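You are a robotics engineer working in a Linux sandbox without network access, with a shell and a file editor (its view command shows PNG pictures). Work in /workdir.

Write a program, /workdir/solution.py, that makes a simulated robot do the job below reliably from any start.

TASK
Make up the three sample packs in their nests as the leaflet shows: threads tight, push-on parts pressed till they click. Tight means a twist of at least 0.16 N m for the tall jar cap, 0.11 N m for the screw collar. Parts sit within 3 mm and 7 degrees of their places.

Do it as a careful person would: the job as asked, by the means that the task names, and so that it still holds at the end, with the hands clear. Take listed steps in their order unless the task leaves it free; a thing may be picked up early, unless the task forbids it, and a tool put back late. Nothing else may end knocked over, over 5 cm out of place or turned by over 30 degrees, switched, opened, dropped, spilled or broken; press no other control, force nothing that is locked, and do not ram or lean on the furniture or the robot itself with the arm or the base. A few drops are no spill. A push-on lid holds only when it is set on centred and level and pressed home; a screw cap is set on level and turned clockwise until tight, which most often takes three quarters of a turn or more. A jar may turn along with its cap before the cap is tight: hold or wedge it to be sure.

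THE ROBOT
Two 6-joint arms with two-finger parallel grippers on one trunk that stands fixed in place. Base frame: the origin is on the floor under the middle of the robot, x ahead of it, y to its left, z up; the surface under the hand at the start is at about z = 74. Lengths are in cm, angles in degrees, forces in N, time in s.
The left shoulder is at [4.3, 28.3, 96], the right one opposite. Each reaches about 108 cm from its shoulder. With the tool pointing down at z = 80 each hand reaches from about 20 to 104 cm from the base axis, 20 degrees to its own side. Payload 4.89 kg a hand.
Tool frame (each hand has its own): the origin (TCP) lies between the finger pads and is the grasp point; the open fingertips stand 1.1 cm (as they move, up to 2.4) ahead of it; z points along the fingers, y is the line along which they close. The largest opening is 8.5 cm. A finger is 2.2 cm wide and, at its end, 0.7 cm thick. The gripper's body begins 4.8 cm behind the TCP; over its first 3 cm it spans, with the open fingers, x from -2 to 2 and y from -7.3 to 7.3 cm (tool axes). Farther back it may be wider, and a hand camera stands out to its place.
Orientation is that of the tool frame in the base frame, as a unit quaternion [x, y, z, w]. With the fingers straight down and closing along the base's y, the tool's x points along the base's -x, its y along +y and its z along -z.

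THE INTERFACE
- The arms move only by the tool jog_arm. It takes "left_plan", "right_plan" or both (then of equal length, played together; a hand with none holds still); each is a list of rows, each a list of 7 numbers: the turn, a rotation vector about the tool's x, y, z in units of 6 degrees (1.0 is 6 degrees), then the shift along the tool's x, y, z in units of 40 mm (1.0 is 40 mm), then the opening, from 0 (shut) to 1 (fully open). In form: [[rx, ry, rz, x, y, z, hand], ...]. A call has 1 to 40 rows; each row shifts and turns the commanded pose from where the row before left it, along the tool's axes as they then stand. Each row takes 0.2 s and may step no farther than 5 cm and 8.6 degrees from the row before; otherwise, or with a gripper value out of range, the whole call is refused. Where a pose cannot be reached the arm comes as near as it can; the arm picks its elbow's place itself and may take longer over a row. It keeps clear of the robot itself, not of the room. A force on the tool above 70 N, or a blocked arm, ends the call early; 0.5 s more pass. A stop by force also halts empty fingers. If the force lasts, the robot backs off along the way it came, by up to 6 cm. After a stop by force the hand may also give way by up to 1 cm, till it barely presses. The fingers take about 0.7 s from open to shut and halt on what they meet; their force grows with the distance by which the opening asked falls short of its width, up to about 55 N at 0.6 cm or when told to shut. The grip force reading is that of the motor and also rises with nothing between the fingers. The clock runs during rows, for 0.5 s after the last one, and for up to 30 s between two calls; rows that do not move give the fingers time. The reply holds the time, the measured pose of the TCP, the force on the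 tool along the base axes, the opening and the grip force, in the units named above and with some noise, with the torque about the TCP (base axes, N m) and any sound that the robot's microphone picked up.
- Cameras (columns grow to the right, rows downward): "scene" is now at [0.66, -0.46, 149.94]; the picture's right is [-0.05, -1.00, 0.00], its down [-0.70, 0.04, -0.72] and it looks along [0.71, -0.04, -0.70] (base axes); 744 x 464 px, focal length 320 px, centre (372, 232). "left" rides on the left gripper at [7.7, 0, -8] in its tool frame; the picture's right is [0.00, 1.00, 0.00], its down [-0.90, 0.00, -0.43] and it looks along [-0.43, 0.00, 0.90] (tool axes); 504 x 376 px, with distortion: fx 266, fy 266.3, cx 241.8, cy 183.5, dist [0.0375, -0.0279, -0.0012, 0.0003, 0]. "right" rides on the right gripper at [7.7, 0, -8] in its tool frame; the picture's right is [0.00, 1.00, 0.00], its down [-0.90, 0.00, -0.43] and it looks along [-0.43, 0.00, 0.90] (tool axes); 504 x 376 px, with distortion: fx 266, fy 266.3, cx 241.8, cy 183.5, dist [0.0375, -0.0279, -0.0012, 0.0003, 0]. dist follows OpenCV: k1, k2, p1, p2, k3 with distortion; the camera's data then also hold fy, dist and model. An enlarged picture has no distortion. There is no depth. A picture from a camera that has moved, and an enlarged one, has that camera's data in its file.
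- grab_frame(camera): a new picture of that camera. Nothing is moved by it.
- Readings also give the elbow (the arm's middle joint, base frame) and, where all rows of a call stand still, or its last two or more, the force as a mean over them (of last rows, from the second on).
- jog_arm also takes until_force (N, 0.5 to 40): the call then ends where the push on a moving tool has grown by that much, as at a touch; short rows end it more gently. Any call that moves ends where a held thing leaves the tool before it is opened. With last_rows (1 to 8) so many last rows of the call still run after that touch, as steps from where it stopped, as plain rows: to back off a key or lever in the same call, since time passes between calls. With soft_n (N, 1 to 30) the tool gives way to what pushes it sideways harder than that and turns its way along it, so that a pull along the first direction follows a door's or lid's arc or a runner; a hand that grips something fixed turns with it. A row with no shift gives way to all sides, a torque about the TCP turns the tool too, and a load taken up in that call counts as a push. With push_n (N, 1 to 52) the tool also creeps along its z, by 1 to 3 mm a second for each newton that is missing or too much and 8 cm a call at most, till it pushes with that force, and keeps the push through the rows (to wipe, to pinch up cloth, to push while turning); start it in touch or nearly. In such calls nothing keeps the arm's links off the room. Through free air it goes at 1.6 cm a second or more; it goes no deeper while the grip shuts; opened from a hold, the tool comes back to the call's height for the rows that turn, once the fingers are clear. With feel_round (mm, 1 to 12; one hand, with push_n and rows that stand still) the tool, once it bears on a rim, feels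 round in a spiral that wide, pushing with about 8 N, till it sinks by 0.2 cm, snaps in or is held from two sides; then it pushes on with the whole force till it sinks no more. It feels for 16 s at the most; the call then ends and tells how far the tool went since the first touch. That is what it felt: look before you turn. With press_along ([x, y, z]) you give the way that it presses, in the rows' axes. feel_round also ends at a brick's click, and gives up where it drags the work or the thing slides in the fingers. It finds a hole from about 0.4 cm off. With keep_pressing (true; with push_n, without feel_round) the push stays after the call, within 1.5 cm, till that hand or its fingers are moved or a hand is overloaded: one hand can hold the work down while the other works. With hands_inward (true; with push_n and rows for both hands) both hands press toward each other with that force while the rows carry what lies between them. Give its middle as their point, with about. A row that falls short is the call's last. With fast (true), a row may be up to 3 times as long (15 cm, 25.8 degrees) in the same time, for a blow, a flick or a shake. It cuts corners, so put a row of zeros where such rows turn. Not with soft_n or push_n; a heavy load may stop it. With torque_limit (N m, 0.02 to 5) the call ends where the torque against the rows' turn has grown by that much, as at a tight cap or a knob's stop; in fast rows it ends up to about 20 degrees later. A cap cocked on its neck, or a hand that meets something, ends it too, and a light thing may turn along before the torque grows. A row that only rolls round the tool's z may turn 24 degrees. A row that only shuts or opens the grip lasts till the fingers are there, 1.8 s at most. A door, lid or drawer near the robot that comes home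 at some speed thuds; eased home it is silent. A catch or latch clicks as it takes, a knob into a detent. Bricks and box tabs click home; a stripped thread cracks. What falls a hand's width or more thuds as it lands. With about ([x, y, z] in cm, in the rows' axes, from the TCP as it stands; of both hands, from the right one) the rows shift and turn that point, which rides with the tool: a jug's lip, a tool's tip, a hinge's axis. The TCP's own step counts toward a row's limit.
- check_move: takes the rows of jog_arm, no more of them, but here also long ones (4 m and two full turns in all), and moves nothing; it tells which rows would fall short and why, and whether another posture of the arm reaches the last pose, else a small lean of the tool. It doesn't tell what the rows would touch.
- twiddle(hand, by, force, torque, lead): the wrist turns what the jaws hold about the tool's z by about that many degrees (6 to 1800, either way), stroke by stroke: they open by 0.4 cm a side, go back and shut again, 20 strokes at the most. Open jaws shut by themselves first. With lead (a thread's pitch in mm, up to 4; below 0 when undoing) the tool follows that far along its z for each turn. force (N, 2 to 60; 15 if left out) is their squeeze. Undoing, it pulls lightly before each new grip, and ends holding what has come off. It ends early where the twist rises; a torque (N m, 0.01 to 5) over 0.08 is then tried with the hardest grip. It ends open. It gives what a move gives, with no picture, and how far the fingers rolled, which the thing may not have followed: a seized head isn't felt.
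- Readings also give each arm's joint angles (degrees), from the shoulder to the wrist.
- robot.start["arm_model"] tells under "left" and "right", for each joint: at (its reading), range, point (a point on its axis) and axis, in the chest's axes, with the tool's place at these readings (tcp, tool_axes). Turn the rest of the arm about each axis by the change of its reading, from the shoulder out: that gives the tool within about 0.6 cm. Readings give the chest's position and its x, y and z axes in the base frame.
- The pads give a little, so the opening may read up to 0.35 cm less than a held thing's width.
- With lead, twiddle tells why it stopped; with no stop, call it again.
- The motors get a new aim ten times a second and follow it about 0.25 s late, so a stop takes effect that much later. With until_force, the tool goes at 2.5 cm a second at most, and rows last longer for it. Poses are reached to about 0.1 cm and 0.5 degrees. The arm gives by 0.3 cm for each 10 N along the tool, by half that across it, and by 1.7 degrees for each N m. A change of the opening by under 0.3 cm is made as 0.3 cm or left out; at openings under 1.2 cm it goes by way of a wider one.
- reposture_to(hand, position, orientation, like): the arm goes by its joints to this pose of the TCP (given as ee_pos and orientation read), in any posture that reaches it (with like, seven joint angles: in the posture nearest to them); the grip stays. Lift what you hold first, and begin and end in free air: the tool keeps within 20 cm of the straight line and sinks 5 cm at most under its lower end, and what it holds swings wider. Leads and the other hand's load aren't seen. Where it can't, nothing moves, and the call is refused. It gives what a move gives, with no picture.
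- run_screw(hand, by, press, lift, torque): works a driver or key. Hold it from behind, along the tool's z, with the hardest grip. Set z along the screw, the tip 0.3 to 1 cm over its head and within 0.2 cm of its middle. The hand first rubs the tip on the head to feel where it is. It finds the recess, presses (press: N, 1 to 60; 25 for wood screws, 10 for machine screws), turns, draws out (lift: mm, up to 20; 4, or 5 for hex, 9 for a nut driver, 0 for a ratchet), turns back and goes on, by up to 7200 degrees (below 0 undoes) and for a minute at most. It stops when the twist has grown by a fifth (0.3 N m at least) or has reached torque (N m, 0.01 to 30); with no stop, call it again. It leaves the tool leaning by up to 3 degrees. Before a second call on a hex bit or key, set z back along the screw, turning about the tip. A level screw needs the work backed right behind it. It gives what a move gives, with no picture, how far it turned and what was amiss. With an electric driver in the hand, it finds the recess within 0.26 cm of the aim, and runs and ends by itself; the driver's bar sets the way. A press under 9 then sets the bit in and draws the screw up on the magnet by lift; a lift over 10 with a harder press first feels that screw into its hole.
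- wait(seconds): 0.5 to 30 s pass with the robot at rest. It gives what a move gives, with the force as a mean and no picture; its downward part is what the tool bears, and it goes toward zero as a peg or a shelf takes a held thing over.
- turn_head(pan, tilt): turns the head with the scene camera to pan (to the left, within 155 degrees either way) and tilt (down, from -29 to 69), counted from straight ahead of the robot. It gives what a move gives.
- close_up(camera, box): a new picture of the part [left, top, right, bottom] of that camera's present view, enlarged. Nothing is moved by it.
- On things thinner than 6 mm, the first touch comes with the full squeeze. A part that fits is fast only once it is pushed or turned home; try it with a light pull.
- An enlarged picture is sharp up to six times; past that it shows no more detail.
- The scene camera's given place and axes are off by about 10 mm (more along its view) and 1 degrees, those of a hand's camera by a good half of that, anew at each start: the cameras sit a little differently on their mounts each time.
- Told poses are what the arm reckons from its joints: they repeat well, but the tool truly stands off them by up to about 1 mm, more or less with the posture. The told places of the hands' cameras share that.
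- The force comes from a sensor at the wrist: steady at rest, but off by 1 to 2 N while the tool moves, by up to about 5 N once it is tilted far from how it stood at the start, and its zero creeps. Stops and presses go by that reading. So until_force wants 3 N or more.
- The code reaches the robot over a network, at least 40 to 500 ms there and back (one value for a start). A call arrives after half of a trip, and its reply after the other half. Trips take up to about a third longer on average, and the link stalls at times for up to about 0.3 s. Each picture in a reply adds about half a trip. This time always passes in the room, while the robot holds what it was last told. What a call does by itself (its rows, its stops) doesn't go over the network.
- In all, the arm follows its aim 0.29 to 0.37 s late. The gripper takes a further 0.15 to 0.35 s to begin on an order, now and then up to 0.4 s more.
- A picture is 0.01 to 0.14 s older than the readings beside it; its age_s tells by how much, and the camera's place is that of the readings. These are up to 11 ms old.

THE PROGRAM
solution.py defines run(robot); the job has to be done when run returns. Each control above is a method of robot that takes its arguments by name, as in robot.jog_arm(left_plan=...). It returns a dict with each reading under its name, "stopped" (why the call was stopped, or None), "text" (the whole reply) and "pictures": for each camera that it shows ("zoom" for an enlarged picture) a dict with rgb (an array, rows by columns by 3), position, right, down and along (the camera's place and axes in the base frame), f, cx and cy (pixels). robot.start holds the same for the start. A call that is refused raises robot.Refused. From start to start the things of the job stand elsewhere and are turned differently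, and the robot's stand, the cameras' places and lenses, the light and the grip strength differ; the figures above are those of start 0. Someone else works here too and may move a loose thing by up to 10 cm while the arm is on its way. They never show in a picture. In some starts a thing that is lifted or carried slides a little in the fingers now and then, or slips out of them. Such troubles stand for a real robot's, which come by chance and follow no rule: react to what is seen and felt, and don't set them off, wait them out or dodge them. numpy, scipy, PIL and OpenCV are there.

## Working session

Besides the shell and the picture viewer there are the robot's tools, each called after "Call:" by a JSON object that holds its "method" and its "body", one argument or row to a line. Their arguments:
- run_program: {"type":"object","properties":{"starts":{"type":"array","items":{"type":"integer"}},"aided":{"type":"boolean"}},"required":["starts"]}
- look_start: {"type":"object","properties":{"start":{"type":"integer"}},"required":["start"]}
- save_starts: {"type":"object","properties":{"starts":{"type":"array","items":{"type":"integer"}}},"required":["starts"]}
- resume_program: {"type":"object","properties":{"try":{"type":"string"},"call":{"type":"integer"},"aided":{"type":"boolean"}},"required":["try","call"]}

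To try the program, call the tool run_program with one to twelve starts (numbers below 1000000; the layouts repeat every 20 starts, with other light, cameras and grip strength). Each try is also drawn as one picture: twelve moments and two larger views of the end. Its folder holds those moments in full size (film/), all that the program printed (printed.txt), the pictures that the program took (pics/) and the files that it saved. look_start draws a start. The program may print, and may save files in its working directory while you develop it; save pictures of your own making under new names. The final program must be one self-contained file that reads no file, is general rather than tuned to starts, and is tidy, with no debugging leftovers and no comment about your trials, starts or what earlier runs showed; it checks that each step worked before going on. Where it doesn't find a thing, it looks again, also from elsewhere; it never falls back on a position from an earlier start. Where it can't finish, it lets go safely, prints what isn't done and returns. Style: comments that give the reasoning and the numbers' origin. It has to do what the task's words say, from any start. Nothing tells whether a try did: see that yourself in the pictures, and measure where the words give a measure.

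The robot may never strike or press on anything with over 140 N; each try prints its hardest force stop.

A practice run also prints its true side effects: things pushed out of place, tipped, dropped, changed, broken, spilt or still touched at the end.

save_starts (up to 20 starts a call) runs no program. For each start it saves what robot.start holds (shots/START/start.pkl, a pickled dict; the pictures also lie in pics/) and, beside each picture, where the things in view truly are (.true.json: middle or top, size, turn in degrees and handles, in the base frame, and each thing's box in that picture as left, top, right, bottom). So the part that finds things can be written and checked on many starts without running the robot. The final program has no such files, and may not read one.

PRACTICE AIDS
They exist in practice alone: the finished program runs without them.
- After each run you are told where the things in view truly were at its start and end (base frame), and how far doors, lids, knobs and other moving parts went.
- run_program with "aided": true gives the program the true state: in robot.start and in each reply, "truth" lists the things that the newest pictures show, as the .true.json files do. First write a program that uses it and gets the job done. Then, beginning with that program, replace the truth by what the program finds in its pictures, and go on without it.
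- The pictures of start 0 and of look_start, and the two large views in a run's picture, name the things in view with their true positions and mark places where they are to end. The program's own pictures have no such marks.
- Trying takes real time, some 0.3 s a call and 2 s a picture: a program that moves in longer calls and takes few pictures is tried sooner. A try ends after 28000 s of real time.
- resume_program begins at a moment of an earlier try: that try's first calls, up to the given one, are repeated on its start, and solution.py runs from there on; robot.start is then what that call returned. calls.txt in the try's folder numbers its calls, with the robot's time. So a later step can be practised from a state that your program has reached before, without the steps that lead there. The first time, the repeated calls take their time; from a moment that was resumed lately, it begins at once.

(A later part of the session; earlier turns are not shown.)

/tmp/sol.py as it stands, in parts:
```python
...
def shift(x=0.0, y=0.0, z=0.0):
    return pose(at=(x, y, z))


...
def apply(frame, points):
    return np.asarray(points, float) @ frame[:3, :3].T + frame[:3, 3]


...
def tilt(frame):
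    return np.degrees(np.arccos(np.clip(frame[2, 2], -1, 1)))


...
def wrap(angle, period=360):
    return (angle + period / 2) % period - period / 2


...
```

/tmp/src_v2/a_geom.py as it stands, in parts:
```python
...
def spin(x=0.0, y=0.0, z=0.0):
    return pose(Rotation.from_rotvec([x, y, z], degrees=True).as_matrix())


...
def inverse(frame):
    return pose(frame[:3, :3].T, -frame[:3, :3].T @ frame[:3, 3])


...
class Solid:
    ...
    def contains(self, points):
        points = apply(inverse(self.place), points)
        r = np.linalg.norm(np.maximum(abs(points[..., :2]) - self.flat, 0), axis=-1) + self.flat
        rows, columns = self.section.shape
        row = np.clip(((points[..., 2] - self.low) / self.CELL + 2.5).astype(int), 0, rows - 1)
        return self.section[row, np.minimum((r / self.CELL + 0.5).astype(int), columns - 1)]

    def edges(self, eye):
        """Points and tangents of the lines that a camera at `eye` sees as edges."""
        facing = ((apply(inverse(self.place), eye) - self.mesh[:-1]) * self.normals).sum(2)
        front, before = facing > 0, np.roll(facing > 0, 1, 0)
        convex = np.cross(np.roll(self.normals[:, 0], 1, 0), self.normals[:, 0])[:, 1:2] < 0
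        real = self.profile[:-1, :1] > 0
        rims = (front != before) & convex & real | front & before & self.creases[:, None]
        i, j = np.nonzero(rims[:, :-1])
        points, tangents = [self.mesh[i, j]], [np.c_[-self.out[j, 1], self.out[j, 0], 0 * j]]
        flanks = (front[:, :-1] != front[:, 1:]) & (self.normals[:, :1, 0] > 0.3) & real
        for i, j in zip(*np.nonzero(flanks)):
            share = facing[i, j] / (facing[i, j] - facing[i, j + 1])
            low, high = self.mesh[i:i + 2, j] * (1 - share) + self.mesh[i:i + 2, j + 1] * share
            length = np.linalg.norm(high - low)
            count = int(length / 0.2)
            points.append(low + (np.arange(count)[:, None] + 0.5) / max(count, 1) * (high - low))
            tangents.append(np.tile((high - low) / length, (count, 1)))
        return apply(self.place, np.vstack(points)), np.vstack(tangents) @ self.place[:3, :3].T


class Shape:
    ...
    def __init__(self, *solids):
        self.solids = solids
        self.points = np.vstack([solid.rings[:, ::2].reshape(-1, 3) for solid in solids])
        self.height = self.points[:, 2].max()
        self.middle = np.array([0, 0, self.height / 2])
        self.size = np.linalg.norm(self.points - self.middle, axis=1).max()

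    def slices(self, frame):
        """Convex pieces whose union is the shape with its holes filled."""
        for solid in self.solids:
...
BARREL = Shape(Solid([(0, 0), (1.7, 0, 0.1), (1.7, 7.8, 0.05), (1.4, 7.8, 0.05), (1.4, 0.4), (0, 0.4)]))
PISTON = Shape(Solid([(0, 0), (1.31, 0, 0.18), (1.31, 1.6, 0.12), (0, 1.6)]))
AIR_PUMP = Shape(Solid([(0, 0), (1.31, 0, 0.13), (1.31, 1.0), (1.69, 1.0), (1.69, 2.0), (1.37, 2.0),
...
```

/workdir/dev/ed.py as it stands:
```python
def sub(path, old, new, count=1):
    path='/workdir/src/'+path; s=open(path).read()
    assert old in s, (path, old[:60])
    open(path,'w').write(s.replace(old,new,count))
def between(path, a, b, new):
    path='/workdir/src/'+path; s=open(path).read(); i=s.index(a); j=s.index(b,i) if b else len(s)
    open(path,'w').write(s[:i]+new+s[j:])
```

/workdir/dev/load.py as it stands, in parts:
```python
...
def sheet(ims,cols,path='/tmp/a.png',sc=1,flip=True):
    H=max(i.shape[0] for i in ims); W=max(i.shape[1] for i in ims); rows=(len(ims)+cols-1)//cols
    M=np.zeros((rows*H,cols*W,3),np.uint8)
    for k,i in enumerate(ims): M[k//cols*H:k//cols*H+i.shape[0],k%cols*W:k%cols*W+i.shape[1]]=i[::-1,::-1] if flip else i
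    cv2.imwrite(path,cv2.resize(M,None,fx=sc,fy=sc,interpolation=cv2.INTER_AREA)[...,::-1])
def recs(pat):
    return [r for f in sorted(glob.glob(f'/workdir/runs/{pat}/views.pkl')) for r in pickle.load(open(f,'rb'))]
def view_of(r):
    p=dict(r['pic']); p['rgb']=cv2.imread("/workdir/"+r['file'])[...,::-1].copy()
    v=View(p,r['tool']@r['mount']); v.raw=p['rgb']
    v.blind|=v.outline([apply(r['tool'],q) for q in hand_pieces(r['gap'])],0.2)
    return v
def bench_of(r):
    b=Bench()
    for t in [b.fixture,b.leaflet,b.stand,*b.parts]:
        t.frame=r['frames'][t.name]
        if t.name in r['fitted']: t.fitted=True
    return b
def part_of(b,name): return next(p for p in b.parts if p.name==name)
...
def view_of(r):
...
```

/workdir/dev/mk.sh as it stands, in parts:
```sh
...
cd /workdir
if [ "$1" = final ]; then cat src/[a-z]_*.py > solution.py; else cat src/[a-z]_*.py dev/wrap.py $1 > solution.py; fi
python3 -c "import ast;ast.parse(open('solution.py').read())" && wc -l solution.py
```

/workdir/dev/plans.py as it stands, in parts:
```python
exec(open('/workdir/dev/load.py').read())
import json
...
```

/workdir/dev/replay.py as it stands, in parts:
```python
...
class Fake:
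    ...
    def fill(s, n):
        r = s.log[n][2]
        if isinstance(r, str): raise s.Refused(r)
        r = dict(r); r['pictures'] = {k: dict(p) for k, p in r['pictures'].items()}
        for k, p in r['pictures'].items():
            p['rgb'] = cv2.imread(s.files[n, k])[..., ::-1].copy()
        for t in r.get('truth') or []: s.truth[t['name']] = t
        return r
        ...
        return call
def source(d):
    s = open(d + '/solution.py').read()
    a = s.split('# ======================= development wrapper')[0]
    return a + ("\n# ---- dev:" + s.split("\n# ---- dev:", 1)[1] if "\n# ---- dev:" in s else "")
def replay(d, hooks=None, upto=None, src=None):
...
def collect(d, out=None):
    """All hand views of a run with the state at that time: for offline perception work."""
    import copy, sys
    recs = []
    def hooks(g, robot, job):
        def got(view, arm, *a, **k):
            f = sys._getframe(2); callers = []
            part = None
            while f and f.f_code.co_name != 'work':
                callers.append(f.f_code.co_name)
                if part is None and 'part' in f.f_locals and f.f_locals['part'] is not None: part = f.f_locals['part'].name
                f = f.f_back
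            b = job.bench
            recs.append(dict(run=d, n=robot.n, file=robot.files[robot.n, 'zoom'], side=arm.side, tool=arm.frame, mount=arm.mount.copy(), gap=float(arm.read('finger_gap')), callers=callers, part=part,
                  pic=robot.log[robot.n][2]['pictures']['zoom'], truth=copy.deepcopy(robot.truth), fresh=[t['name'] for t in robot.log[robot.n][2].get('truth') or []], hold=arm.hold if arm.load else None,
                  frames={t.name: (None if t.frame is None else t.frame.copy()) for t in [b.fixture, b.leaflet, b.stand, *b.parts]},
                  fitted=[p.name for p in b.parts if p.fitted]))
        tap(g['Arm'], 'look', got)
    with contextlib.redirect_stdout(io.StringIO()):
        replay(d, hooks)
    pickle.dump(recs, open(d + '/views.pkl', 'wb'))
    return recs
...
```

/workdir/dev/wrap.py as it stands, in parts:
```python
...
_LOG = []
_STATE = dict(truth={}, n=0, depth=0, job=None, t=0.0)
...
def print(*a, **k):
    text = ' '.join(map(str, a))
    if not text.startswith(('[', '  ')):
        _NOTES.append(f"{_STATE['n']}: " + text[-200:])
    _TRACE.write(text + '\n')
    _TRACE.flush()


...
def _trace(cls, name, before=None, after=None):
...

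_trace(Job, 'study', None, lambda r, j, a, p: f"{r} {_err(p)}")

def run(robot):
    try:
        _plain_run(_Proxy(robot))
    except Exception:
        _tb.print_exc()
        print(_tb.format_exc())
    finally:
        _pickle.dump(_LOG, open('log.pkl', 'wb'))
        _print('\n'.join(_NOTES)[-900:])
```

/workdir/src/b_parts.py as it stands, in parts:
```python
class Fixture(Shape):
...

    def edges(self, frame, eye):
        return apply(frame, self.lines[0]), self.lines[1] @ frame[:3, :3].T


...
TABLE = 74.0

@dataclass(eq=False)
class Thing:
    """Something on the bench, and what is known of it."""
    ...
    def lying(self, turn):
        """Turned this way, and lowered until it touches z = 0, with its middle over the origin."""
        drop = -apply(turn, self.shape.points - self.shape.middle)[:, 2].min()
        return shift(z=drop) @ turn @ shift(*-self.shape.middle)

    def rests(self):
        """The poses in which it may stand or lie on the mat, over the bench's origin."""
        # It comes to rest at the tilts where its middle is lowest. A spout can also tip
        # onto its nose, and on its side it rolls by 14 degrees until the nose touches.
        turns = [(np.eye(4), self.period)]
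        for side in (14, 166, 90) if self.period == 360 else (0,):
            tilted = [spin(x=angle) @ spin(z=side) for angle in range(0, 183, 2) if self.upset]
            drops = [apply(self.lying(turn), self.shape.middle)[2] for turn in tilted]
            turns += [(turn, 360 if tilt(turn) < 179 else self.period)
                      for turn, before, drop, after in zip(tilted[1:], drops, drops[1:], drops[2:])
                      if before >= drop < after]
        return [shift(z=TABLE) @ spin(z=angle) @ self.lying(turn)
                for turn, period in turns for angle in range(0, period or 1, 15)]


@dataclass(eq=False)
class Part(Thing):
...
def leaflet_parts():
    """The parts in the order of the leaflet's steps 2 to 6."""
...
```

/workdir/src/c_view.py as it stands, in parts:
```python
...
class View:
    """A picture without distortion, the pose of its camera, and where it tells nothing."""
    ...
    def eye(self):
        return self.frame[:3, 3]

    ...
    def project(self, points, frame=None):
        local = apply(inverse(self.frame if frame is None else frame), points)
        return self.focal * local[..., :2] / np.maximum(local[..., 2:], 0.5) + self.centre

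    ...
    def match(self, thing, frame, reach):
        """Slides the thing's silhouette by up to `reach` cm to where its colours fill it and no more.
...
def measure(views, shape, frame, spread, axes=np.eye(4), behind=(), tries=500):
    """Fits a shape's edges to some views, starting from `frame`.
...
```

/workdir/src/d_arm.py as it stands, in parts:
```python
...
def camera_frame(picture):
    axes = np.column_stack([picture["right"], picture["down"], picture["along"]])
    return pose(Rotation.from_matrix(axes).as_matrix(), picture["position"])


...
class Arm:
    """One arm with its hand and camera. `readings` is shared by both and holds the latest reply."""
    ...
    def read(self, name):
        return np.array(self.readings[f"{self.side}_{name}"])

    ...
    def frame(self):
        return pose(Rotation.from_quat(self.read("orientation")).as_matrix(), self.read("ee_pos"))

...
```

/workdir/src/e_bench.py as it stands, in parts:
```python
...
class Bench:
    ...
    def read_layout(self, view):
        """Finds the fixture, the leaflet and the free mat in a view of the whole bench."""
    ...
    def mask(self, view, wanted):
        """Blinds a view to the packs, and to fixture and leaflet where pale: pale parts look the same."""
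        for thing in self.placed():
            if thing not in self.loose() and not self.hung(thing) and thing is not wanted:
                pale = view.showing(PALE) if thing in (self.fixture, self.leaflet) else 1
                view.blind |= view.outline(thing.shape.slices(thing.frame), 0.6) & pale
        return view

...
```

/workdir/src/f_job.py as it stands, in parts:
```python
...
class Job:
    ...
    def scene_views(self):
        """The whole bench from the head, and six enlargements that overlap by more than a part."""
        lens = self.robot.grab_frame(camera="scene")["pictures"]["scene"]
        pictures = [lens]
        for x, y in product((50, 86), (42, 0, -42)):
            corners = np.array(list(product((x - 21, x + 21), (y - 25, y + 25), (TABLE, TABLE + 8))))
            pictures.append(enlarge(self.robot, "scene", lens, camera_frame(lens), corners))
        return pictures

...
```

```bash
cd /workdir && cat /tmp/bash_jobs.1000/3a92f3868ca5/stdout; ps aux | grep replay | head -3; cat > dev/show.py <<'EOF'
"""show.py RUN lo hi [RUN lo hi ...]: raw hand pictures of those calls."""
exec(open('/workdir/dev/load.py').read())
exec(open('/workdir/dev/replay.py').read().split('def source')[0])
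ims=[]
a=sys.argv[1:]
for d,lo,hi in zip(a[::3],a[1::3],a[2::3]):
    f=Fake('/workdir/runs/'+d)
    for (n,k),p in sorted(f.files.items()):
        if int(lo)<=n<=int(hi) and k=='zoom':
            im=cv2.imread(p)[...,::-1]
            if f.log[n][1]['camera']!='scene': im=im[::-1,::-1]
            im=cv2.resize(im,(400,300),interpolation=cv2.INTER_AREA)
            cv2.putText(im,f'{d[-2:]}:{n}',(4,18),0,0.6,(255,255,0),2); ims.append(im)
sheet(ims,min(len(ims),4 if len(ims)%3 else 3) if len(ims)<=12 else 5,flip=False,sc=1 if len(ims)<=12 else 0.8)
EOF
python3 dev/show.py 020_start17 347 352 020_start17 602 607 020_start18 169 174 020_start19 701 706
```

```text
runs/020_start17 275
runs/020_start18 219
agent     4802  0.0  0.0   4320  2652 ?        S    09:18   0:00 grep replay
```

View /tmp/a.png

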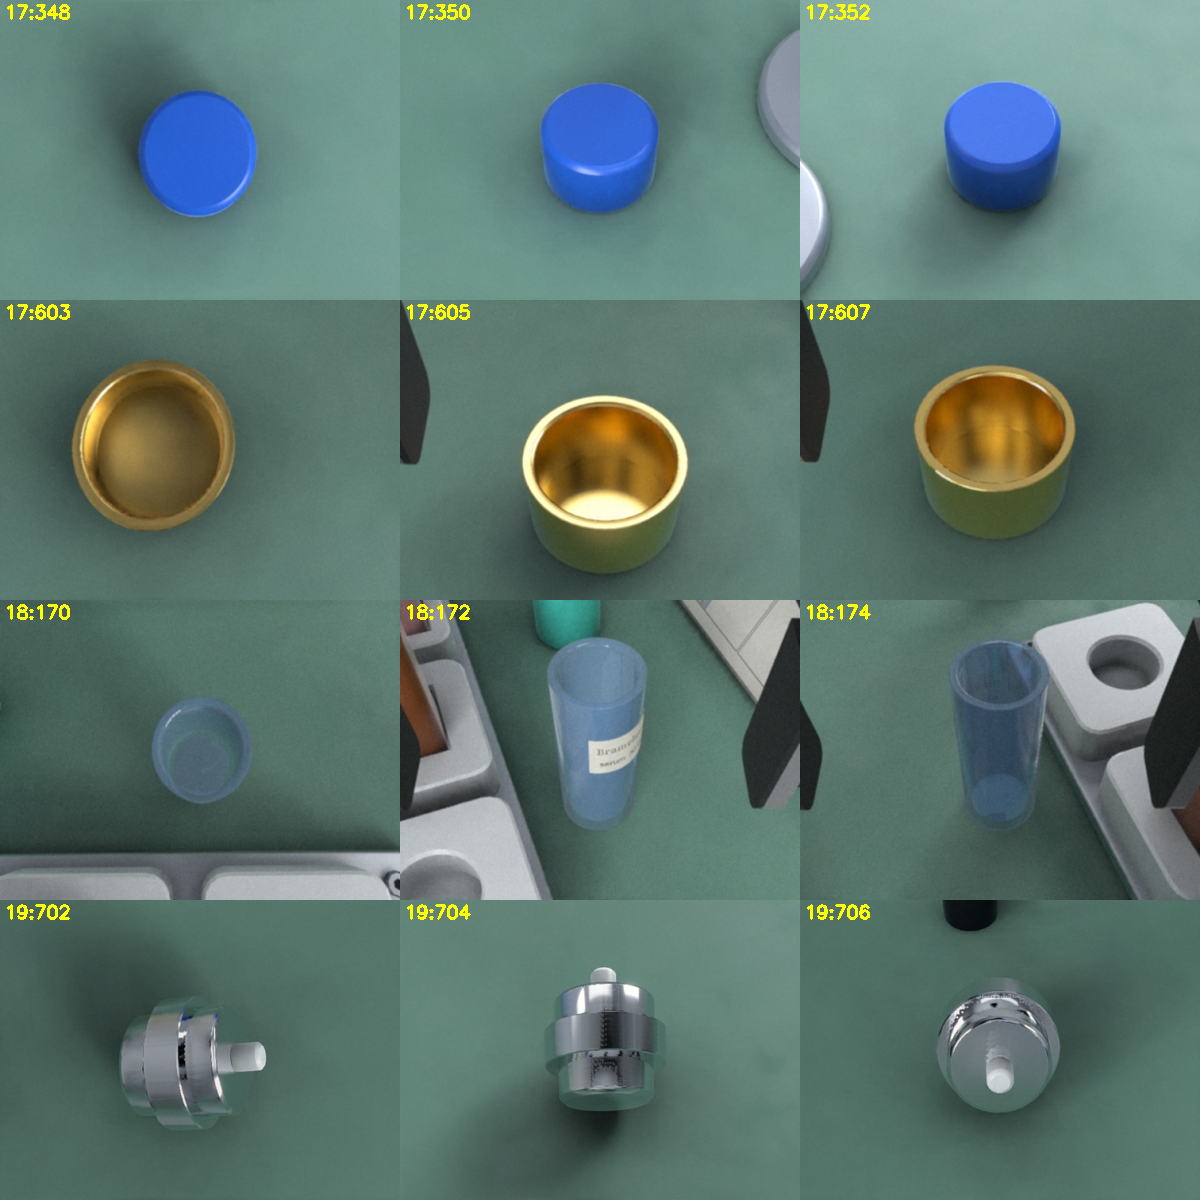

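```bash
cd /workdir && python3 - <<'EOF'
s=open('dev/wrap.py').read()
s=s.replace('''_trace(Job, 'study',''','''_RECS = []
_look0, _jobinit = Arm.look, Job.__init__


def _job_init(self, robot):
    _STATE['job'] = self
    _jobinit(self, robot)


def _look(arm, *a, **k):
    import sys, copy
    view = _look0(arm, *a, **k)
    f, callers, part, b = sys._getframe(1), [], None, _STATE['job'].bench
    while f and f.f_code.co_name != 'work':
        callers.append(f.f_code.co_name)
        if part is None and f.f_locals.get('part') is not None:
            part = f.f_locals['part'].name
        f = f.f_back
    _RECS.append(dict(n=_STATE['n'], side=arm.side, tool=arm.frame, mount=arm.mount.copy(), gap=float(arm.read('finger_gap')), callers=callers, part=part,
                      pic=_LOG[-1][2]['pictures']['zoom'], truth=copy.deepcopy(_STATE['truth']), fresh=[t['name'] for t in _LOG[-1][2].get('truth') or []],
                      hold=arm.hold if arm.load else None, fitted=[p.name for p in b.parts if p.fitted],
                      frames={t.name: (None if t.frame is None else t.frame.copy()) for t in [b.fixture, b.leaflet, b.stand, *b.parts]}))
    return view


Arm.look, Job.__init__ = _look, _job_init
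_trace(Job, 'study',''')
s=s.replace("        _pickle.dump(_LOG, open('log.pkl', 'wb'))\n","        _pickle.dump(_LOG, open('log.pkl', 'wb'))\n        _pickle.dump(_RECS, open('recs.pkl', 'wb'))\n")
open('dev/wrap.py','w').write(s)
s=open('dev/replay.py').read()
s=s.replace("    import copy, sys\n    recs = []\n","""    import copy, sys
    if os.path.exists(d + '/recs.pkl'):
        f = Fake(d); recs = [dict(r, run=d, file=f.files[r['n'], 'zoom']) for r in pickle.load(open(d + '/recs.pkl', 'rb'))]
        pickle.dump(recs, open(d + '/views.pkl', 'wb'))
        return recs
    recs = []
""")
open('dev/replay.py','w').write(s)
EOF
sleep 200; cat /tmp/bash_jobs.1000/3a92f3868ca5/stdout; ls runs/0{19,20}*/views.pkl; python3 - <<'EOF'
import pickle
r=pickle.load(open('/workdir/runs/020_start17/views.pkl','rb'))
x=[q for q in r if 'study' in q['callers']]
print(len(x)); print(x[0]['truth'][x[0]['part']])
EOF
```

```text
runs/020_start17 275
runs/020_start18 219
runs/020_start16 184
runs/020_start19 408
runs/019_start10/views.pkl
runs/019_start11/views.pkl
runs/020_start16/views.pkl
runs/020_start17/views.pkl
runs/020_start18/views.pkl
runs/020_start19/views.pkl
99
{'name': 'square jar', 'centre': [62.2, 24.3, 76.3], 'size': [5.2, 5.2, 4.7], 'yaw': -22.0, 'tilt': 0, 'foot_top_z': [74.0, 78.7]}
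```

```bash
cd /workdir && cat > dev/studies.py <<'EOF'
exec(open('/workdir/dev/load.py').read())
def groups(pats):
    out=[]
    for pat in pats:
        last=None
        for r in recs(pat):
            if r['callers'][0]=='study' or (len(r['callers'])>1 and r['callers'][1]=='study' and r['callers'][0] in('look','_look','outer')):
                if last is None or len(out[-1])==3 or last['part']!=r['part']: out.append([])
                out[-1].append(r); last=r
            else: last=None
    good=[]
    for g in out:
        t=g[-1]['truth'].get(g[0]['part']); f=g[-1]['frames'][g[0]['part']]
        if t and any(g[0]['part'] in r['fresh'] for r in g) and np.linalg.norm(f[:2,3]-t['centre'][:2])<8: good.append(g)
    return good
EOF
cat > /tmp/s1.py <<'EOF'
exec(open('/workdir/dev/studies.py').read())
G=groups(['020*'])
print(len(G))
from collections import Counter
print(Counter((g[0]['part'],g[-1]['truth'][g[0]['part']]['tilt']) for g in G))
print(G[0][0]['callers'])
EOF
python3 /tmp/s1.py
```

```text
113
Counter({('airless pump', 66): 17, ('dip tube pump', 82): 12, ('spout head', 90): 10, ('airless barrel', 90): 8, ('refill pod', 86): 8, ('dip tube pump', 0): 7, ('square bottle', 90): 5, ('tall jar cap', 180): 5, ('airless barrel', 0): 5, ('sealing disc', 0): 4, ('screw collar', 0): 4, ('follower piston', 0): 4, ('airless actuator', 90): 4, ('square jar', 0): 3, ('blue overcap', 90): 3, ('square jar', 90): 2, ('refill pod', 0): 2, ('tall jar cap', 0): 2, ('square bottle', 0): 2, ('tall jar cap', 90): 2, ('spout head', 0): 1, ('airless pump', 0): 1, ('spout head', 180): 1, ('follower piston', 90): 1})
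['study', 'look_round', 'look_there', 'find', 'fit']
```

```bash
cd /workdir && cat > /tmp/s2.py <<'EOF'
exec(open('/workdir/dev/studies.py').read())
G=groups(['020*'])
seen={}
for g in G:
    name=g[0]['part']; tt=g[-1]['truth'][name]['tilt']
    if name not in ('tall jar cap','airless barrel','follower piston','airless pump'): continue
    key=(g[0]['run'],name,tt,tuple(np.round(np.array(g[-1]['truth'][name]['centre'])/3)))
    if key in seen: continue
    seen[key]=1
    b=bench_of(g[-1]); part=part_of(b,name); part.upset=True; shape=part.shape
    views=[b.mask(view_of(r),part) for r in g]
    middle=apply(part.frame,shape.middle)
    guesses=[]
    for rest in part.rests():
        frame, score = views[0].match(part, shift(*middle[:2], 0) @ rest, 2)
        guesses.append((score + sum(view.match(part, frame, 0.3)[1] for view in views[1:]), frame))
    tried=[]; out=[]
    for score, frame in sorted(guesses, key=lambda entry: -entry[0]):
        if len(tried) < 8 and all(frame[:3, 2] @ other[:3, 2] < 0.9 for other in tried):
            tried.append(frame); t0=tilt(frame)
            for doubt in (1, 0.3):
                frame, share = measure(views, shape, frame, doubt * np.array([0.3, 0.3, 0.3, 7, 7, 7]), tries=2000)
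            count = sum(len(shape.edges(frame, view.eye)[0]) for view in views)
            out.append((count*(share-.55),f"[{t0:.0f}>{tilt(frame):.0f} c{score/len(views):.2f} n{count} s{share:.2f}]"))
    print(g[0]['run'][-2:],g[0]['n'],len(g),name,tt,*[o[1] for o in sorted(out,reverse=True)[:4]],flush=True)
EOF
export OPENBLAS_NUM_THREADS=1; time python3 /tmp/s2.py
```

```text
16 283 3 airless barrel 90 [90>90 c0.31 n393 s0.70] [90>90 c0.85 n393 s0.68] [90>91 c0.31 n393 s0.65] [90>90 c0.85 n393 s0.64]
16 327 3 airless barrel 90 [90>90 c0.39 n392 s0.80] [90>90 c0.92 n391 s0.79] [90>90 c0.31 n393 s0.78] [90>91 c0.92 n392 s0.77]
16 671 3 tall jar cap 0 [0>2 c0.97 n200 s0.82] [180>179 c0.97 n242 s0.67] [90>90 c0.63 n247 s0.31] [90>91 c0.62 n246 s0.30]
17 136 3 airless barrel 90 [90>90 c0.78 n393 s0.87] [90>90 c0.78 n393 s0.86] [180>174 c0.44 n296 s0.37] [90>90 c0.37 n393 s0.36]
17 159 3 airless barrel 90 [90>90 c0.35 n392 s0.88] [90>90 c0.33 n391 s0.87] [90>90 c0.90 n392 s0.87] [90>90 c0.33 n393 s0.82]
17 348 3 follower piston 0 [180>179 c0.97 n170 s0.83] [0>1 c0.97 n170 s0.82] [90>100 c0.77 n184 s0.54] [90>100 c0.76 n184 s0.53]
17 555 3 airless pump 0 [0>2 c0.70 n423 s0.67] [142>156 c0.67 n365 s0.41] [142>155 c0.69 n369 s0.40] [142>152 c0.69 n368 s0.39]
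17 603 3 tall jar cap 180 [0>1 c0.81 n228 s0.82] [180>180 c0.82 n250 s0.74] [90>91 c0.52 n246 s0.37] [90>90 c0.53 n254 s0.35]
17 647 3 tall jar cap 180 [180>179 c0.86 n242 s0.82] [0>1 c0.85 n200 s0.83] [90>85 c0.56 n246 s0.33] [90>83 c0.57 n246 s0.33]
17 667 3 tall jar cap 90 [90>91 c0.59 n245 s0.75] [90>89 c0.59 n246 s0.74] [90>89 c0.93 n244 s0.73] [90>91 c0.92 n246 s0.71]
18 170 3 airless barrel 0 [180>180 c0.92 n296 s0.61] [0>0 c0.92 n349 s0.56] [90>90 c0.35 n393 s0.30] [90>90 c0.35 n393 s0.29]
18 685 3 tall jar cap 0 [0>1 c0.98 n200 s0.77] [180>179 c0.98 n243 s0.67] [90>92 c0.62 n246 s0.26] [90>89 c0.63 n245 s0.26]
19 189 3 airless barrel 90 [90>90 c0.90 n390 s0.80] [90>91 c0.90 n391 s0.71] [180>174 c0.39 n372 s0.27] [90>95 c0.38 n364 s0.21]
19 210 3 airless barrel 90 [90>90 c0.90 n393 s0.77] [90>90 c0.38 n393 s0.77] [90>90 c0.90 n391 s0.74] [90>91 c0.38 n391 s0.71]
19 614 3 follower piston 90 [90>89 c0.76 n184 s0.87] [90>89 c0.97 n184 s0.86] [90>89 c0.75 n184 s0.85] [90>92 c0.97 n184 s0.75]
19 702 3 airless pump 66 [112>113 c0.64 n408 s0.59] [142>147 c0.65 n375 s0.42] [112>103 c0.63 n419 s0.42] [0>8 c0.63 n435 s0.39]
19 721 3 airless pump 66 [112>112 c0.64 n417 s0.52] [142>147 c0.65 n375 s0.40] [112>111 c0.64 n415 s0.36] [142>145 c0.65 n376 s0.33]
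19 1109 3 tall jar cap 180 [0>2 c0.86 n200 s0.70] [180>179 c0.87 n244 s0.61] [90>86 c0.55 n246 s0.37] [90>88 c0.53 n250 s0.34]
real	1m32.526s
user	1m31.649s
sys	0m0.772s
```

```bash
cd /workdir && cat > /tmp/e2.py <<'EOF'
exec(open('/workdir/dev/ed.py').read())
between('b_parts.py', "    def rests(self):", "@dataclass(eq=False)\nclass Part", '''    def rests(self):
        """The poses in which it may stand or lie on the mat, over the bench's origin."""
        # It comes to rest at the tilts where its mass is lowest. A spout can also tip
        # onto its nose, and on its side it rolls by 14 degrees until the nose touches.
        turns = [(np.eye(4), self.period)]
        for side in (14, 166, 90) if self.period == 360 else (0,):
            tilted = [spin(x=angle) @ spin(z=side) for angle in range(0, 183, 2) if self.upset]
            drops = [apply(self.lying(turn), self.shape.mass)[2] for turn in tilted]
            turns += [(turn, 360 if tilt(turn) < 179 else self.period)
                      for turn, before, drop, after in zip(tilted[1:], drops, drops[1:], drops[2:])
                      if before >= drop < after]
        return [shift(z=TABLE) @ spin(z=angle) @ self.lying(turn)
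                for turn, period in turns for angle in range(0, period or 1, 15)]


''')
sub('a_geom.py', '''        self.size = np.linalg.norm(self.points - self.middle, axis=1).max()
''', '''        self.size = np.linalg.norm(self.points - self.middle, axis=1).max()
        grid = self.middle + self.size * (np.indices((41, 41, 41)).reshape(3, -1).T / 20 - 1)
        self.mass = grid[np.any([solid.contains(grid) for solid in solids], 0)].mean(0)
''')
sub('a_geom.py', '''    def edges(self, eye):
        """Points and tangents of the lines that a camera at `eye` sees as edges."""''', '''    def edges(self, eye, faint):
        """Points and tangents of the lines that a camera at `eye` sees as edges.

        The `faint` ones, at chamfers, tell a part's ends apart but are too soft to measure by.
        """''')
sub('a_geom.py', "        rims = (front != before) & convex & real | front & before & self.creases[:, None]",
 "        rims = ((front != before) | front & (faint | self.creases[:, None])) & convex & real")
sub('a_geom.py', '''    def edges(self, frame, eye):
        local = apply(inverse(frame), eye)
        points, tangents = map(np.vstack, zip(*(solid.edges(local) for solid in self.solids)))''', '''    def edges(self, frame, eye, faint=False):
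        local = apply(inverse(frame), eye)
        points, tangents = map(np.vstack, zip(*(solid.edges(local, faint) for solid in self.solids)))''')
sub('b_parts.py' if False else 'a_geom.py', "(1.31, 0, 0.18), (1.31, 1.6, 0.12)", "(1.31, 0, 0.25), (1.31, 1.6, 0.12)")
EOF
python3 /tmp/e2.py && python3 - <<'EOF'
exec(open('/workdir/dev/load.py').read())
for p in leaflet_parts():
    p.upset=True
    print(p.name, p.shape.mass, sorted({round(tilt(r)) for r in p.rests()}), len(p.rests()))
EOF
python3 dev/show.py 020_start19 610 614 020_start16 283 287 020_start17 136 140 020_start18 395 399
```

```text
square jar [0.    0.    1.966] [0, 90, 180] 36
square bottle [ 0.    -0.     3.353] [0, 90, 180] 36
airless barrel [-0.    -0.     3.479] [0, 90, 180] 26
refill pod [-0.     0.     1.887] [0, 44, 86, 180] 50
dip tube pump [ 0.    -0.     5.468] [0, 84, 180] 26
follower piston [-0.     0.     0.815] [0, 90, 180] 26
sealing disc [-0.    -0.     0.645] [0, 144, 180] 26
screw collar [-0.    -0.     1.093] [0, 90, 180] 26
airless pump [-0.    -0.     1.522] [0, 68, 90, 110, 142, 180] 98
tall jar cap [-0.     0.     1.923] [0, 90, 180] 26
spout head [-0.239 -0.     1.105] [0, 36, 90, 134, 180] 216
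airless actuator [0.    0.    0.833] [0, 90, 180] 26
blue overcap [ 0.    -0.     1.776] [0, 90, 180] 26
```

View /tmp/a.png

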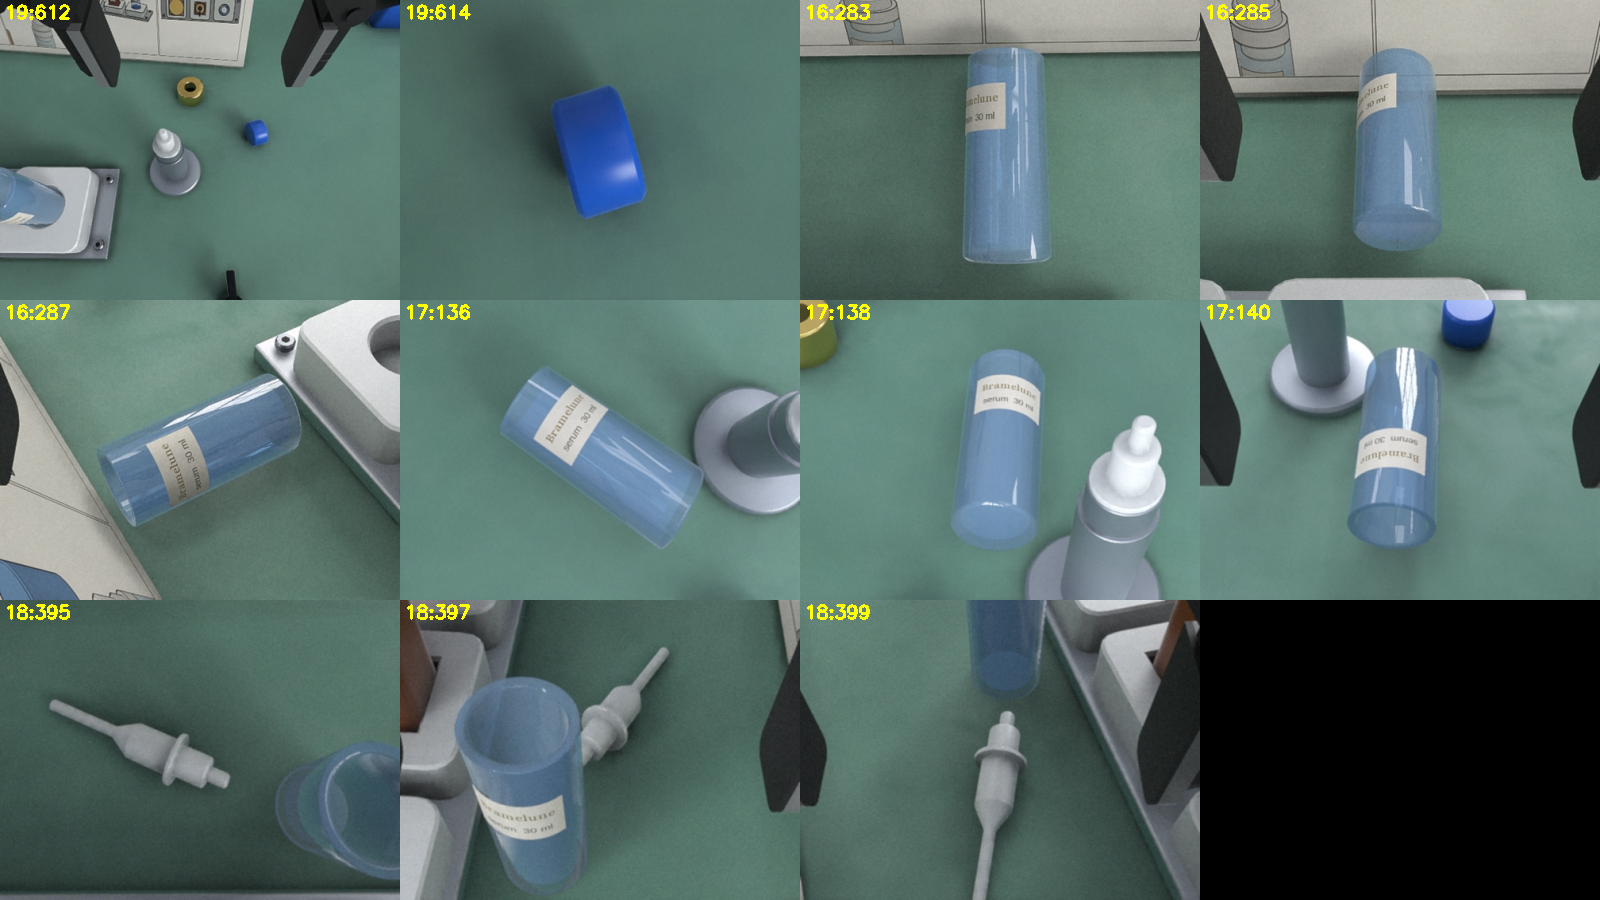

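```bash
cd /workdir && python3 - <<'EOF'
import pickle,numpy as np
L=pickle.load(open('runs/020_start19/log.pkl','rb'))
for n in range(284,300):
    name,kw,r=L[n]
    t={x['name']:x['centre'] for x in r.get('truth') or [] if 'dip' in x['name']}
    print(n,name,len(kw.get('right_plan',[])),r.get('time'),r.get('right_ee_pos'),r.get('right_finger_gap'),r.get('right_force'),(r.get('stopped') or '')[:50],t,[l for l in r['text'].split('\n') if 'heard' in l])
print(np.round(L[292][1]['right_plan'],2))
L=pickle.load(open('runs/020_start17/log.pkl','rb'))
for n in range(848,854):
    name,kw,r=L[n]
    print(n,name,len(kw.get('right_plan',[])),r.get('time'),r.get('right_ee_pos'),r.get('right_finger_gap'),r.get('right_force'),(r.get('stopped') or '')[:150])
EOF
```

```text
284 jog_arm 17 639.4 [72.96, -21.38, 94.58] 8.51 [-0.7, -0.5, 0.2]  {'dip tube pump': [73.6, -21.2, 79.2], 'dip tube stand': [73.6, -21.1, 77.6]} []
285 close_up 0 None None None None  {'dip tube pump': [73.6, -21.2, 79.2], 'dip tube stand': [73.6, -21.1, 77.6]} []
286 jog_arm 9 643.6 [73.65, -21.22, 87.13] 2.92 [-0.3, -0.6, 0.4]  {'dip tube pump': [73.6, -21.2, 79.2], 'dip tube stand': [73.6, -21.1, 77.6]} []
287 close_up 0 None None None None  {'dip tube pump': [73.6, -21.2, 79.2], 'dip tube stand': [73.6, -21.1, 77.6]} []
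288 jog_arm 3 645.4 [73.68, -21.21, 86.55] 2.92 [-0.6, -0.5, 0.4]  {'dip tube pump': [73.6, -21.2, 79.2], 'dip tube stand': [73.6, -21.1, 77.6]} []
289 jog_arm 6 647.4 [73.66, -21.25, 84.09] 2.92 [-0.3, -0.3, 0.6]  {'dip tube pump': [73.6, -21.2, 79.2], 'dip tube stand': [73.6, -21.1, 77.6]} []
290 jog_arm 1 649.0 [73.66, -21.25, 84.09] 1.29 [-0.6, -0.2, 0.4]  {'dip tube pump': [73.6, -21.2, 79.2], 'dip tube stand': [73.6, -21.1, 77.6]} []
291 jog_arm 3 650.4 [73.71, -21.25, 86.78] 1.29 [-0.9, -0.7, -0.1]  {'dip tube pump': [73.6, -21.2, 81.9], 'dip tube stand': [73.6, -21.2, 77.6]} []
292 jog_arm 6 652.5 [71.98, -13.85, 91.79] 2.52 [-0.6, -0.6, -0.1]  {'dip tube pump': [73.7, -21.1, 79.2], 'dip tube stand': [73.6, -21.1, 77.6]} []
293 jog_arm 2 653.8 [71.98, -13.89, 91.79] 2.52 [-0.9, -1.0, -0.2]  {'dip tube pump': [73.7, -21.1, 79.2], 'dip tube stand': [73.6, -21.1, 77.6]} []
294 jog_arm 1 655.4 [71.98, -13.89, 91.79] 0.0 [-0.8, -0.7, -0.1]  {'dip tube pump': [73.7, -21.1, 79.2], 'dip tube stand': [73.6, -21.1, 77.6]} []
295 jog_arm 8 658.9 [71.23, -13.94, 93.98] 8.47 [-0.6, -0.6, 0.2]  {'dip tube pump': [73.7, -21.1, 79.2], 'dip tube stand': [73.6, -21.1, 77.6]} []
296 close_up 0 None None None None  {'dip tube pump': [73.7, -21.1, 79.2], 'dip tube stand': [73.6, -21.1, 77.6]} []
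297 jog_arm 14 663.3 [88.53, 10.24, 85.95] 8.47 [-0.1, -1.0, -1.3]  {'dip tube pump': [73.7, -21.1, 79.2], 'dip tube stand': [73.6, -21.1, 77.6]} []
298 close_up 0 None None None None  {'dip tube pump': [73.7, -21.1, 79.2], 'dip tube stand': [73.6, -21.1, 77.6]} []
299 jog_arm 25 673.6 [42.11, -53.99, 104.14] 8.47 [-0.3, -0.3, 0.3]  {'dip tube pump': [73.7, -21.1, 79.2]} []
[[ 0.    0.    0.   -0.    0.   -0.63  0.  ]
 [ 0.    0.    0.   -0.    0.   -0.63  0.  ]
 [ 0.    0.    0.    0.    0.    0.    0.  ]
 [ 0.    0.    0.    0.    0.    0.    0.  ]
 [ 0.   -0.01 -0.43  0.21  0.93  0.    0.29]
 [-0.    0.   -0.43  0.17  0.94  0.    0.29]]
848 jog_arm 3 1753.9 [83.59, -8.07, 78.72] 5.21 [0.3, 0.2, -0.1] 
849 jog_arm 5 1755.6 [83.5, -8.05, 76.62] 5.21 [0.3, 0.2, 0.2] 
850 jog_arm 1 1757.2 [83.63, -8.18, 77.47] 1.94 [-2.2, -3.5, 15.4] 
851 jog_arm 1 1758.9 [83.6, -8.2, 77.4] 3.38 [0.3, 0.5, -0.2] 
852 jog_arm 3 1760.3 [83.48, -8.01, 79.14] 3.38 [0.4, 0.5, -0.1] 
853 jog_arm 25 1766.1 [81.8, -8.9, 91.11] 8.51 [0.4, 0.3, -0.7] 
```

```bash
cd /workdir && grep -n "stopped in row" runs/020_start19/trace.txt | grep -v "until_force" | cut -c1-220; python3 - <<'EOF'
import pickle,numpy as np,glob
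L=pickle.load(open('runs/020_start19/log.pkl','rb'))
for n in range(955,962):
    name,kw,r=L[n]
    print(n,name,len(kw.get('left_plan',[])),r.get('time'),r.get('left_ee_pos'),r.get('left_orientation'),r.get('left_force'),(r.get('stopped') or '')[:200])
print('natural slips')
for f in sorted(glob.glob('runs/0*/log.pkl')):
    try: L=pickle.load(open(f,'rb'))
    except Exception as e: continue
    for n,l in enumerate(L):
        r=l[2]
        if isinstance(r,dict) and r.get('stopped') and 'left the tool' in r['stopped']:
            side='left' if 'left_plan' in l[1] else 'right'
            p=l[1][side+'_plan']
            if all(x[6]==0 for x in p) and r[side+'_finger_gap']<0.5:
                q=L[n-1][2]
                print(f[5:16],n,len(p),r['stopped'][:20],q.get(side+'_ee_pos'),r[side+'_ee_pos'],q.get(side+'_finger_gap'),r[side+'_finger_gap'],[x for x in r['text'].split('\n') if 'heard' in x])
EOF
```

```text
631:[ 959 2443.3]       jog 13 {} z 83.79 F [-4.0, -1.1, -1.2] Tz 0.03 gap 8.51 stopped in row 13 (left hand): the force on the tool passed its limit  
955 jog_arm 12 2432.9 [86.23, 37.64, 90.55] [-0.003, 1.0, -0.001, 0.004] [0.0, -0.4, -0.3] 
956 close_up 0 None None None None 
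957 jog_arm 21 2439.7 [99.68, 54.88, 88.42] [-0.496, 0.864, -0.044, 0.075] [0.6, -0.9, -0.7] 
958 close_up 0 None None None None 
959 jog_arm 13 2443.3 [104.16, 45.71, 83.79] [0.756, -0.625, 0.148, -0.124] [-4.0, -1.1, -1.2] stopped in row 13 (left hand): the force on the tool passed its limit at 70 N (the readings are from after the stop); the commanded pose is now the measured one
960 jog_arm 4 2444.9 [104.12, 45.75, 86.46] [0.757, -0.625, 0.145, -0.121] [-5.8, -0.2, -5.1] 
961 jog_arm 13 2448.4 [102.58, 49.32, 94.66] [-0.494, 0.852, -0.085, 0.149] [1.4, -0.4, -1.1] 
natural slips
019_start10 42 1 stopped in row 1 (ri [72.81, -10.41, 80.48] [72.94, -10.38, 81.14] 6.43 0.0 []
020_start17 331 30 stopped in row 17 (l [69.82, 1.67, 91.65] [69.85, 1.7, 87.59] 2.2 0.0 []
020_start17 343 3 stopped in row 3 (ri [57.51, -32.56, 77.13] [57.51, -32.57, 79.87] 2.62 0.0 []
020_start18 220 21 stopped in row 9 (ri [81.35, -9.0, 81.36] [78.57, -10.28, 85.51] 3.4 0.0 []
020_start18 773 15 stopped in row 13 (r [72.11, -30.25, 76.56] [57.91, -11.75, 78.47] 3.63 0.0 []
```

```bash
cd /workdir && python3 dev/show.py 020_start19 954 958 020_start19 296 298 020_start19 312 316 020_start19 940 953; sed -n '/ 326 /,/ 334 /p' runs/020_start17/trace.txt | cut -c1-200; grep -l "left the tool" runs/*/printed.txt; ls runs/006*/ | head -20
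```

```text
[ 326  677.9]       measure -> share 0.44 moved [-0.03 -0.02 -0.03] [-0.  0. -0.]
[ 326  677.9]       measure -> share 0.54 moved [-0.11 -0.04 -0.36] [ 0.09 -0.15  0.  ]
[ 326  677.9]     check_hold -> False dip tube pump at [68.49  1.02 89.2 ] yaw -60 tilt 0 ERR [-0.01  0.02  0.1 ] yaw -175 truetilt 1 hold [-5.45 -0.    5.75]
[ 326  677.9]     measure -> share 0.88 moved [ 0.07 -0.01  0.  ] [-0. -0.  0.]
[ 326  677.9]   line_up -> [ 0.07 -0.01  0.  ]
[ 331  686.4]     jog 30 {'until_force': 5} z 87.59 F [-1.9, -1.3, -0.4] Tz -0.09 gap 0.0 stopped in row 17 (left hand): the held thing left the tool; the comma 
trying again: the dip tube pump has slipped
[ 334  693.0]     measure -> share 0.95 moved [-0.01 -0.03  0.03] [ 0.28 -0.62  0.  ]
runs/006_start0/printed.txt
runs/008_start0/printed.txt
calls.txt
film
film.png
pics
printed.txt
shots.pkl
solution.py
```

View /tmp/a.png

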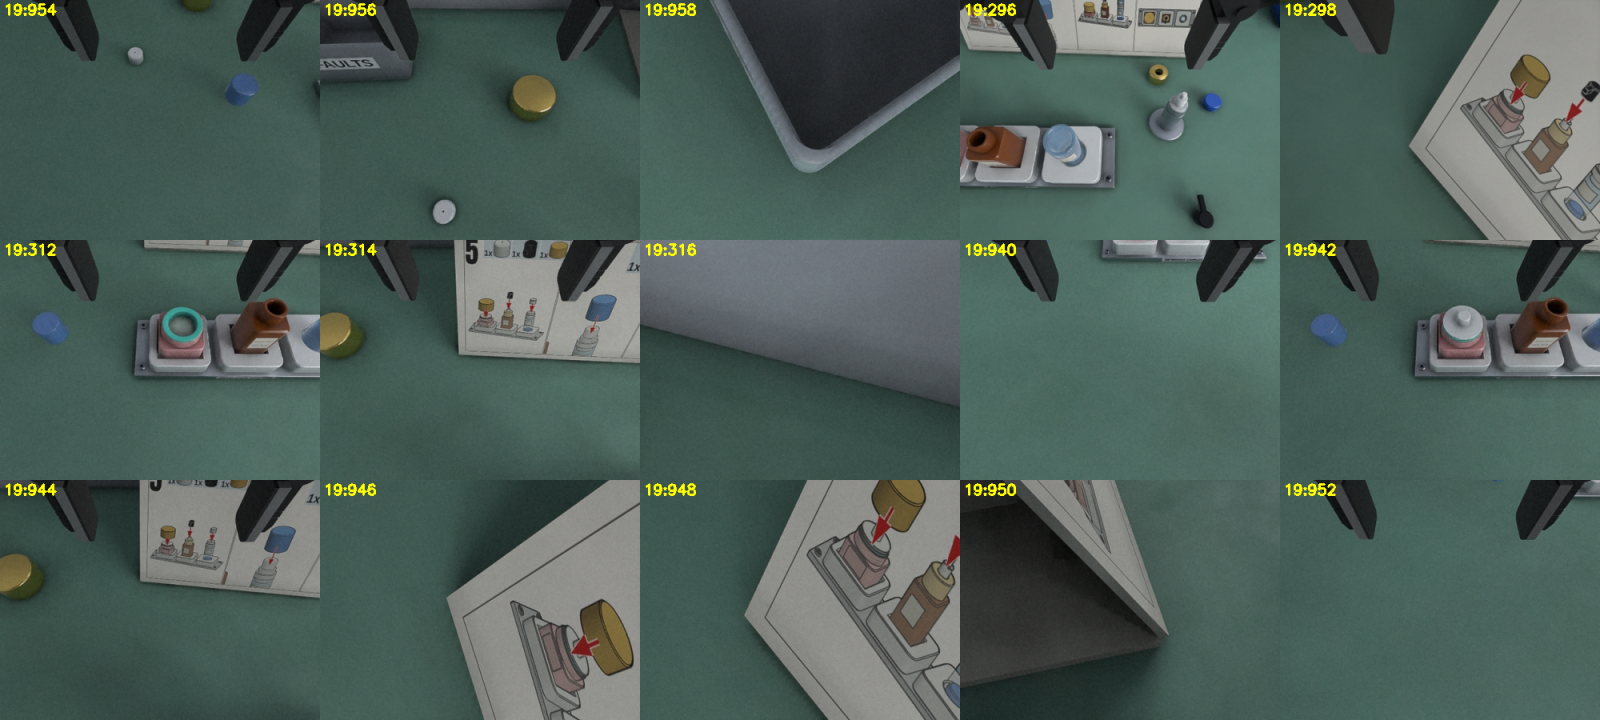

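```bash
cd /workdir && cat > /tmp/g1.py <<'EOF'
exec(open('/workdir/dev/load.py').read())
import json
ims=[]
for s in map(int,sys.argv[1:]):
    d=sorted(glob.glob(f'runs/0[12]*_start{s}/log.pkl'))[-1][:-8]
    exec(open('/workdir/dev/replay.py').read().split('def source')[0])
    f=Fake(d)
    n=[i for i,l in enumerate(f.log) if l[0]=='grab_frame'][0]
    p=f.fill(n)['pictures']['scene']
    v=View(p,camera_frame(p)); b=Bench(); b.read_layout(v)
    im=p['rgb'].copy()
    for chart,col,z in ((np.uint8((b.ground>0)&(b.ground<TABLE+20)),(255,0,0),TABLE),(np.uint8(b.ground>TABLE+20),(255,0,255),TABLE),(b.mat,(255,255,0),TABLE)):
        for c in cv2.findContours(chart,cv2.RETR_LIST,cv2.CHAIN_APPROX_NONE)[0]:
            c=c[:,0]; P=np.c_[c[:,1]*.25,c[:,0]*.25-90,0*c[:,0]+z]
            cv2.polylines(im,[np.int32(v.project(P))],True,col,1)
    if b.leaflet.frame is not None:
        P=apply(b.leaflet.frame,[b.leaflet.shape.rungs[0,0],b.leaflet.shape.rungs[0,1],b.leaflet.shape.rungs[-1,1],b.leaflet.shape.rungs[-1,0]])
        cv2.polylines(im,[np.int32(v.project(P))],True,(0,255,255),1)
    cv2.putText(im,str(s),(150,110),0,0.7,(255,255,0),2)
    ims.append(im[60:330,110:640])
sheet(ims,3,flip=False,sc=1)
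EOF
python3 /tmp/g1.py 19 18 17 16 15 13 12 11 10 9 8 7
```

```text
(no output)
```

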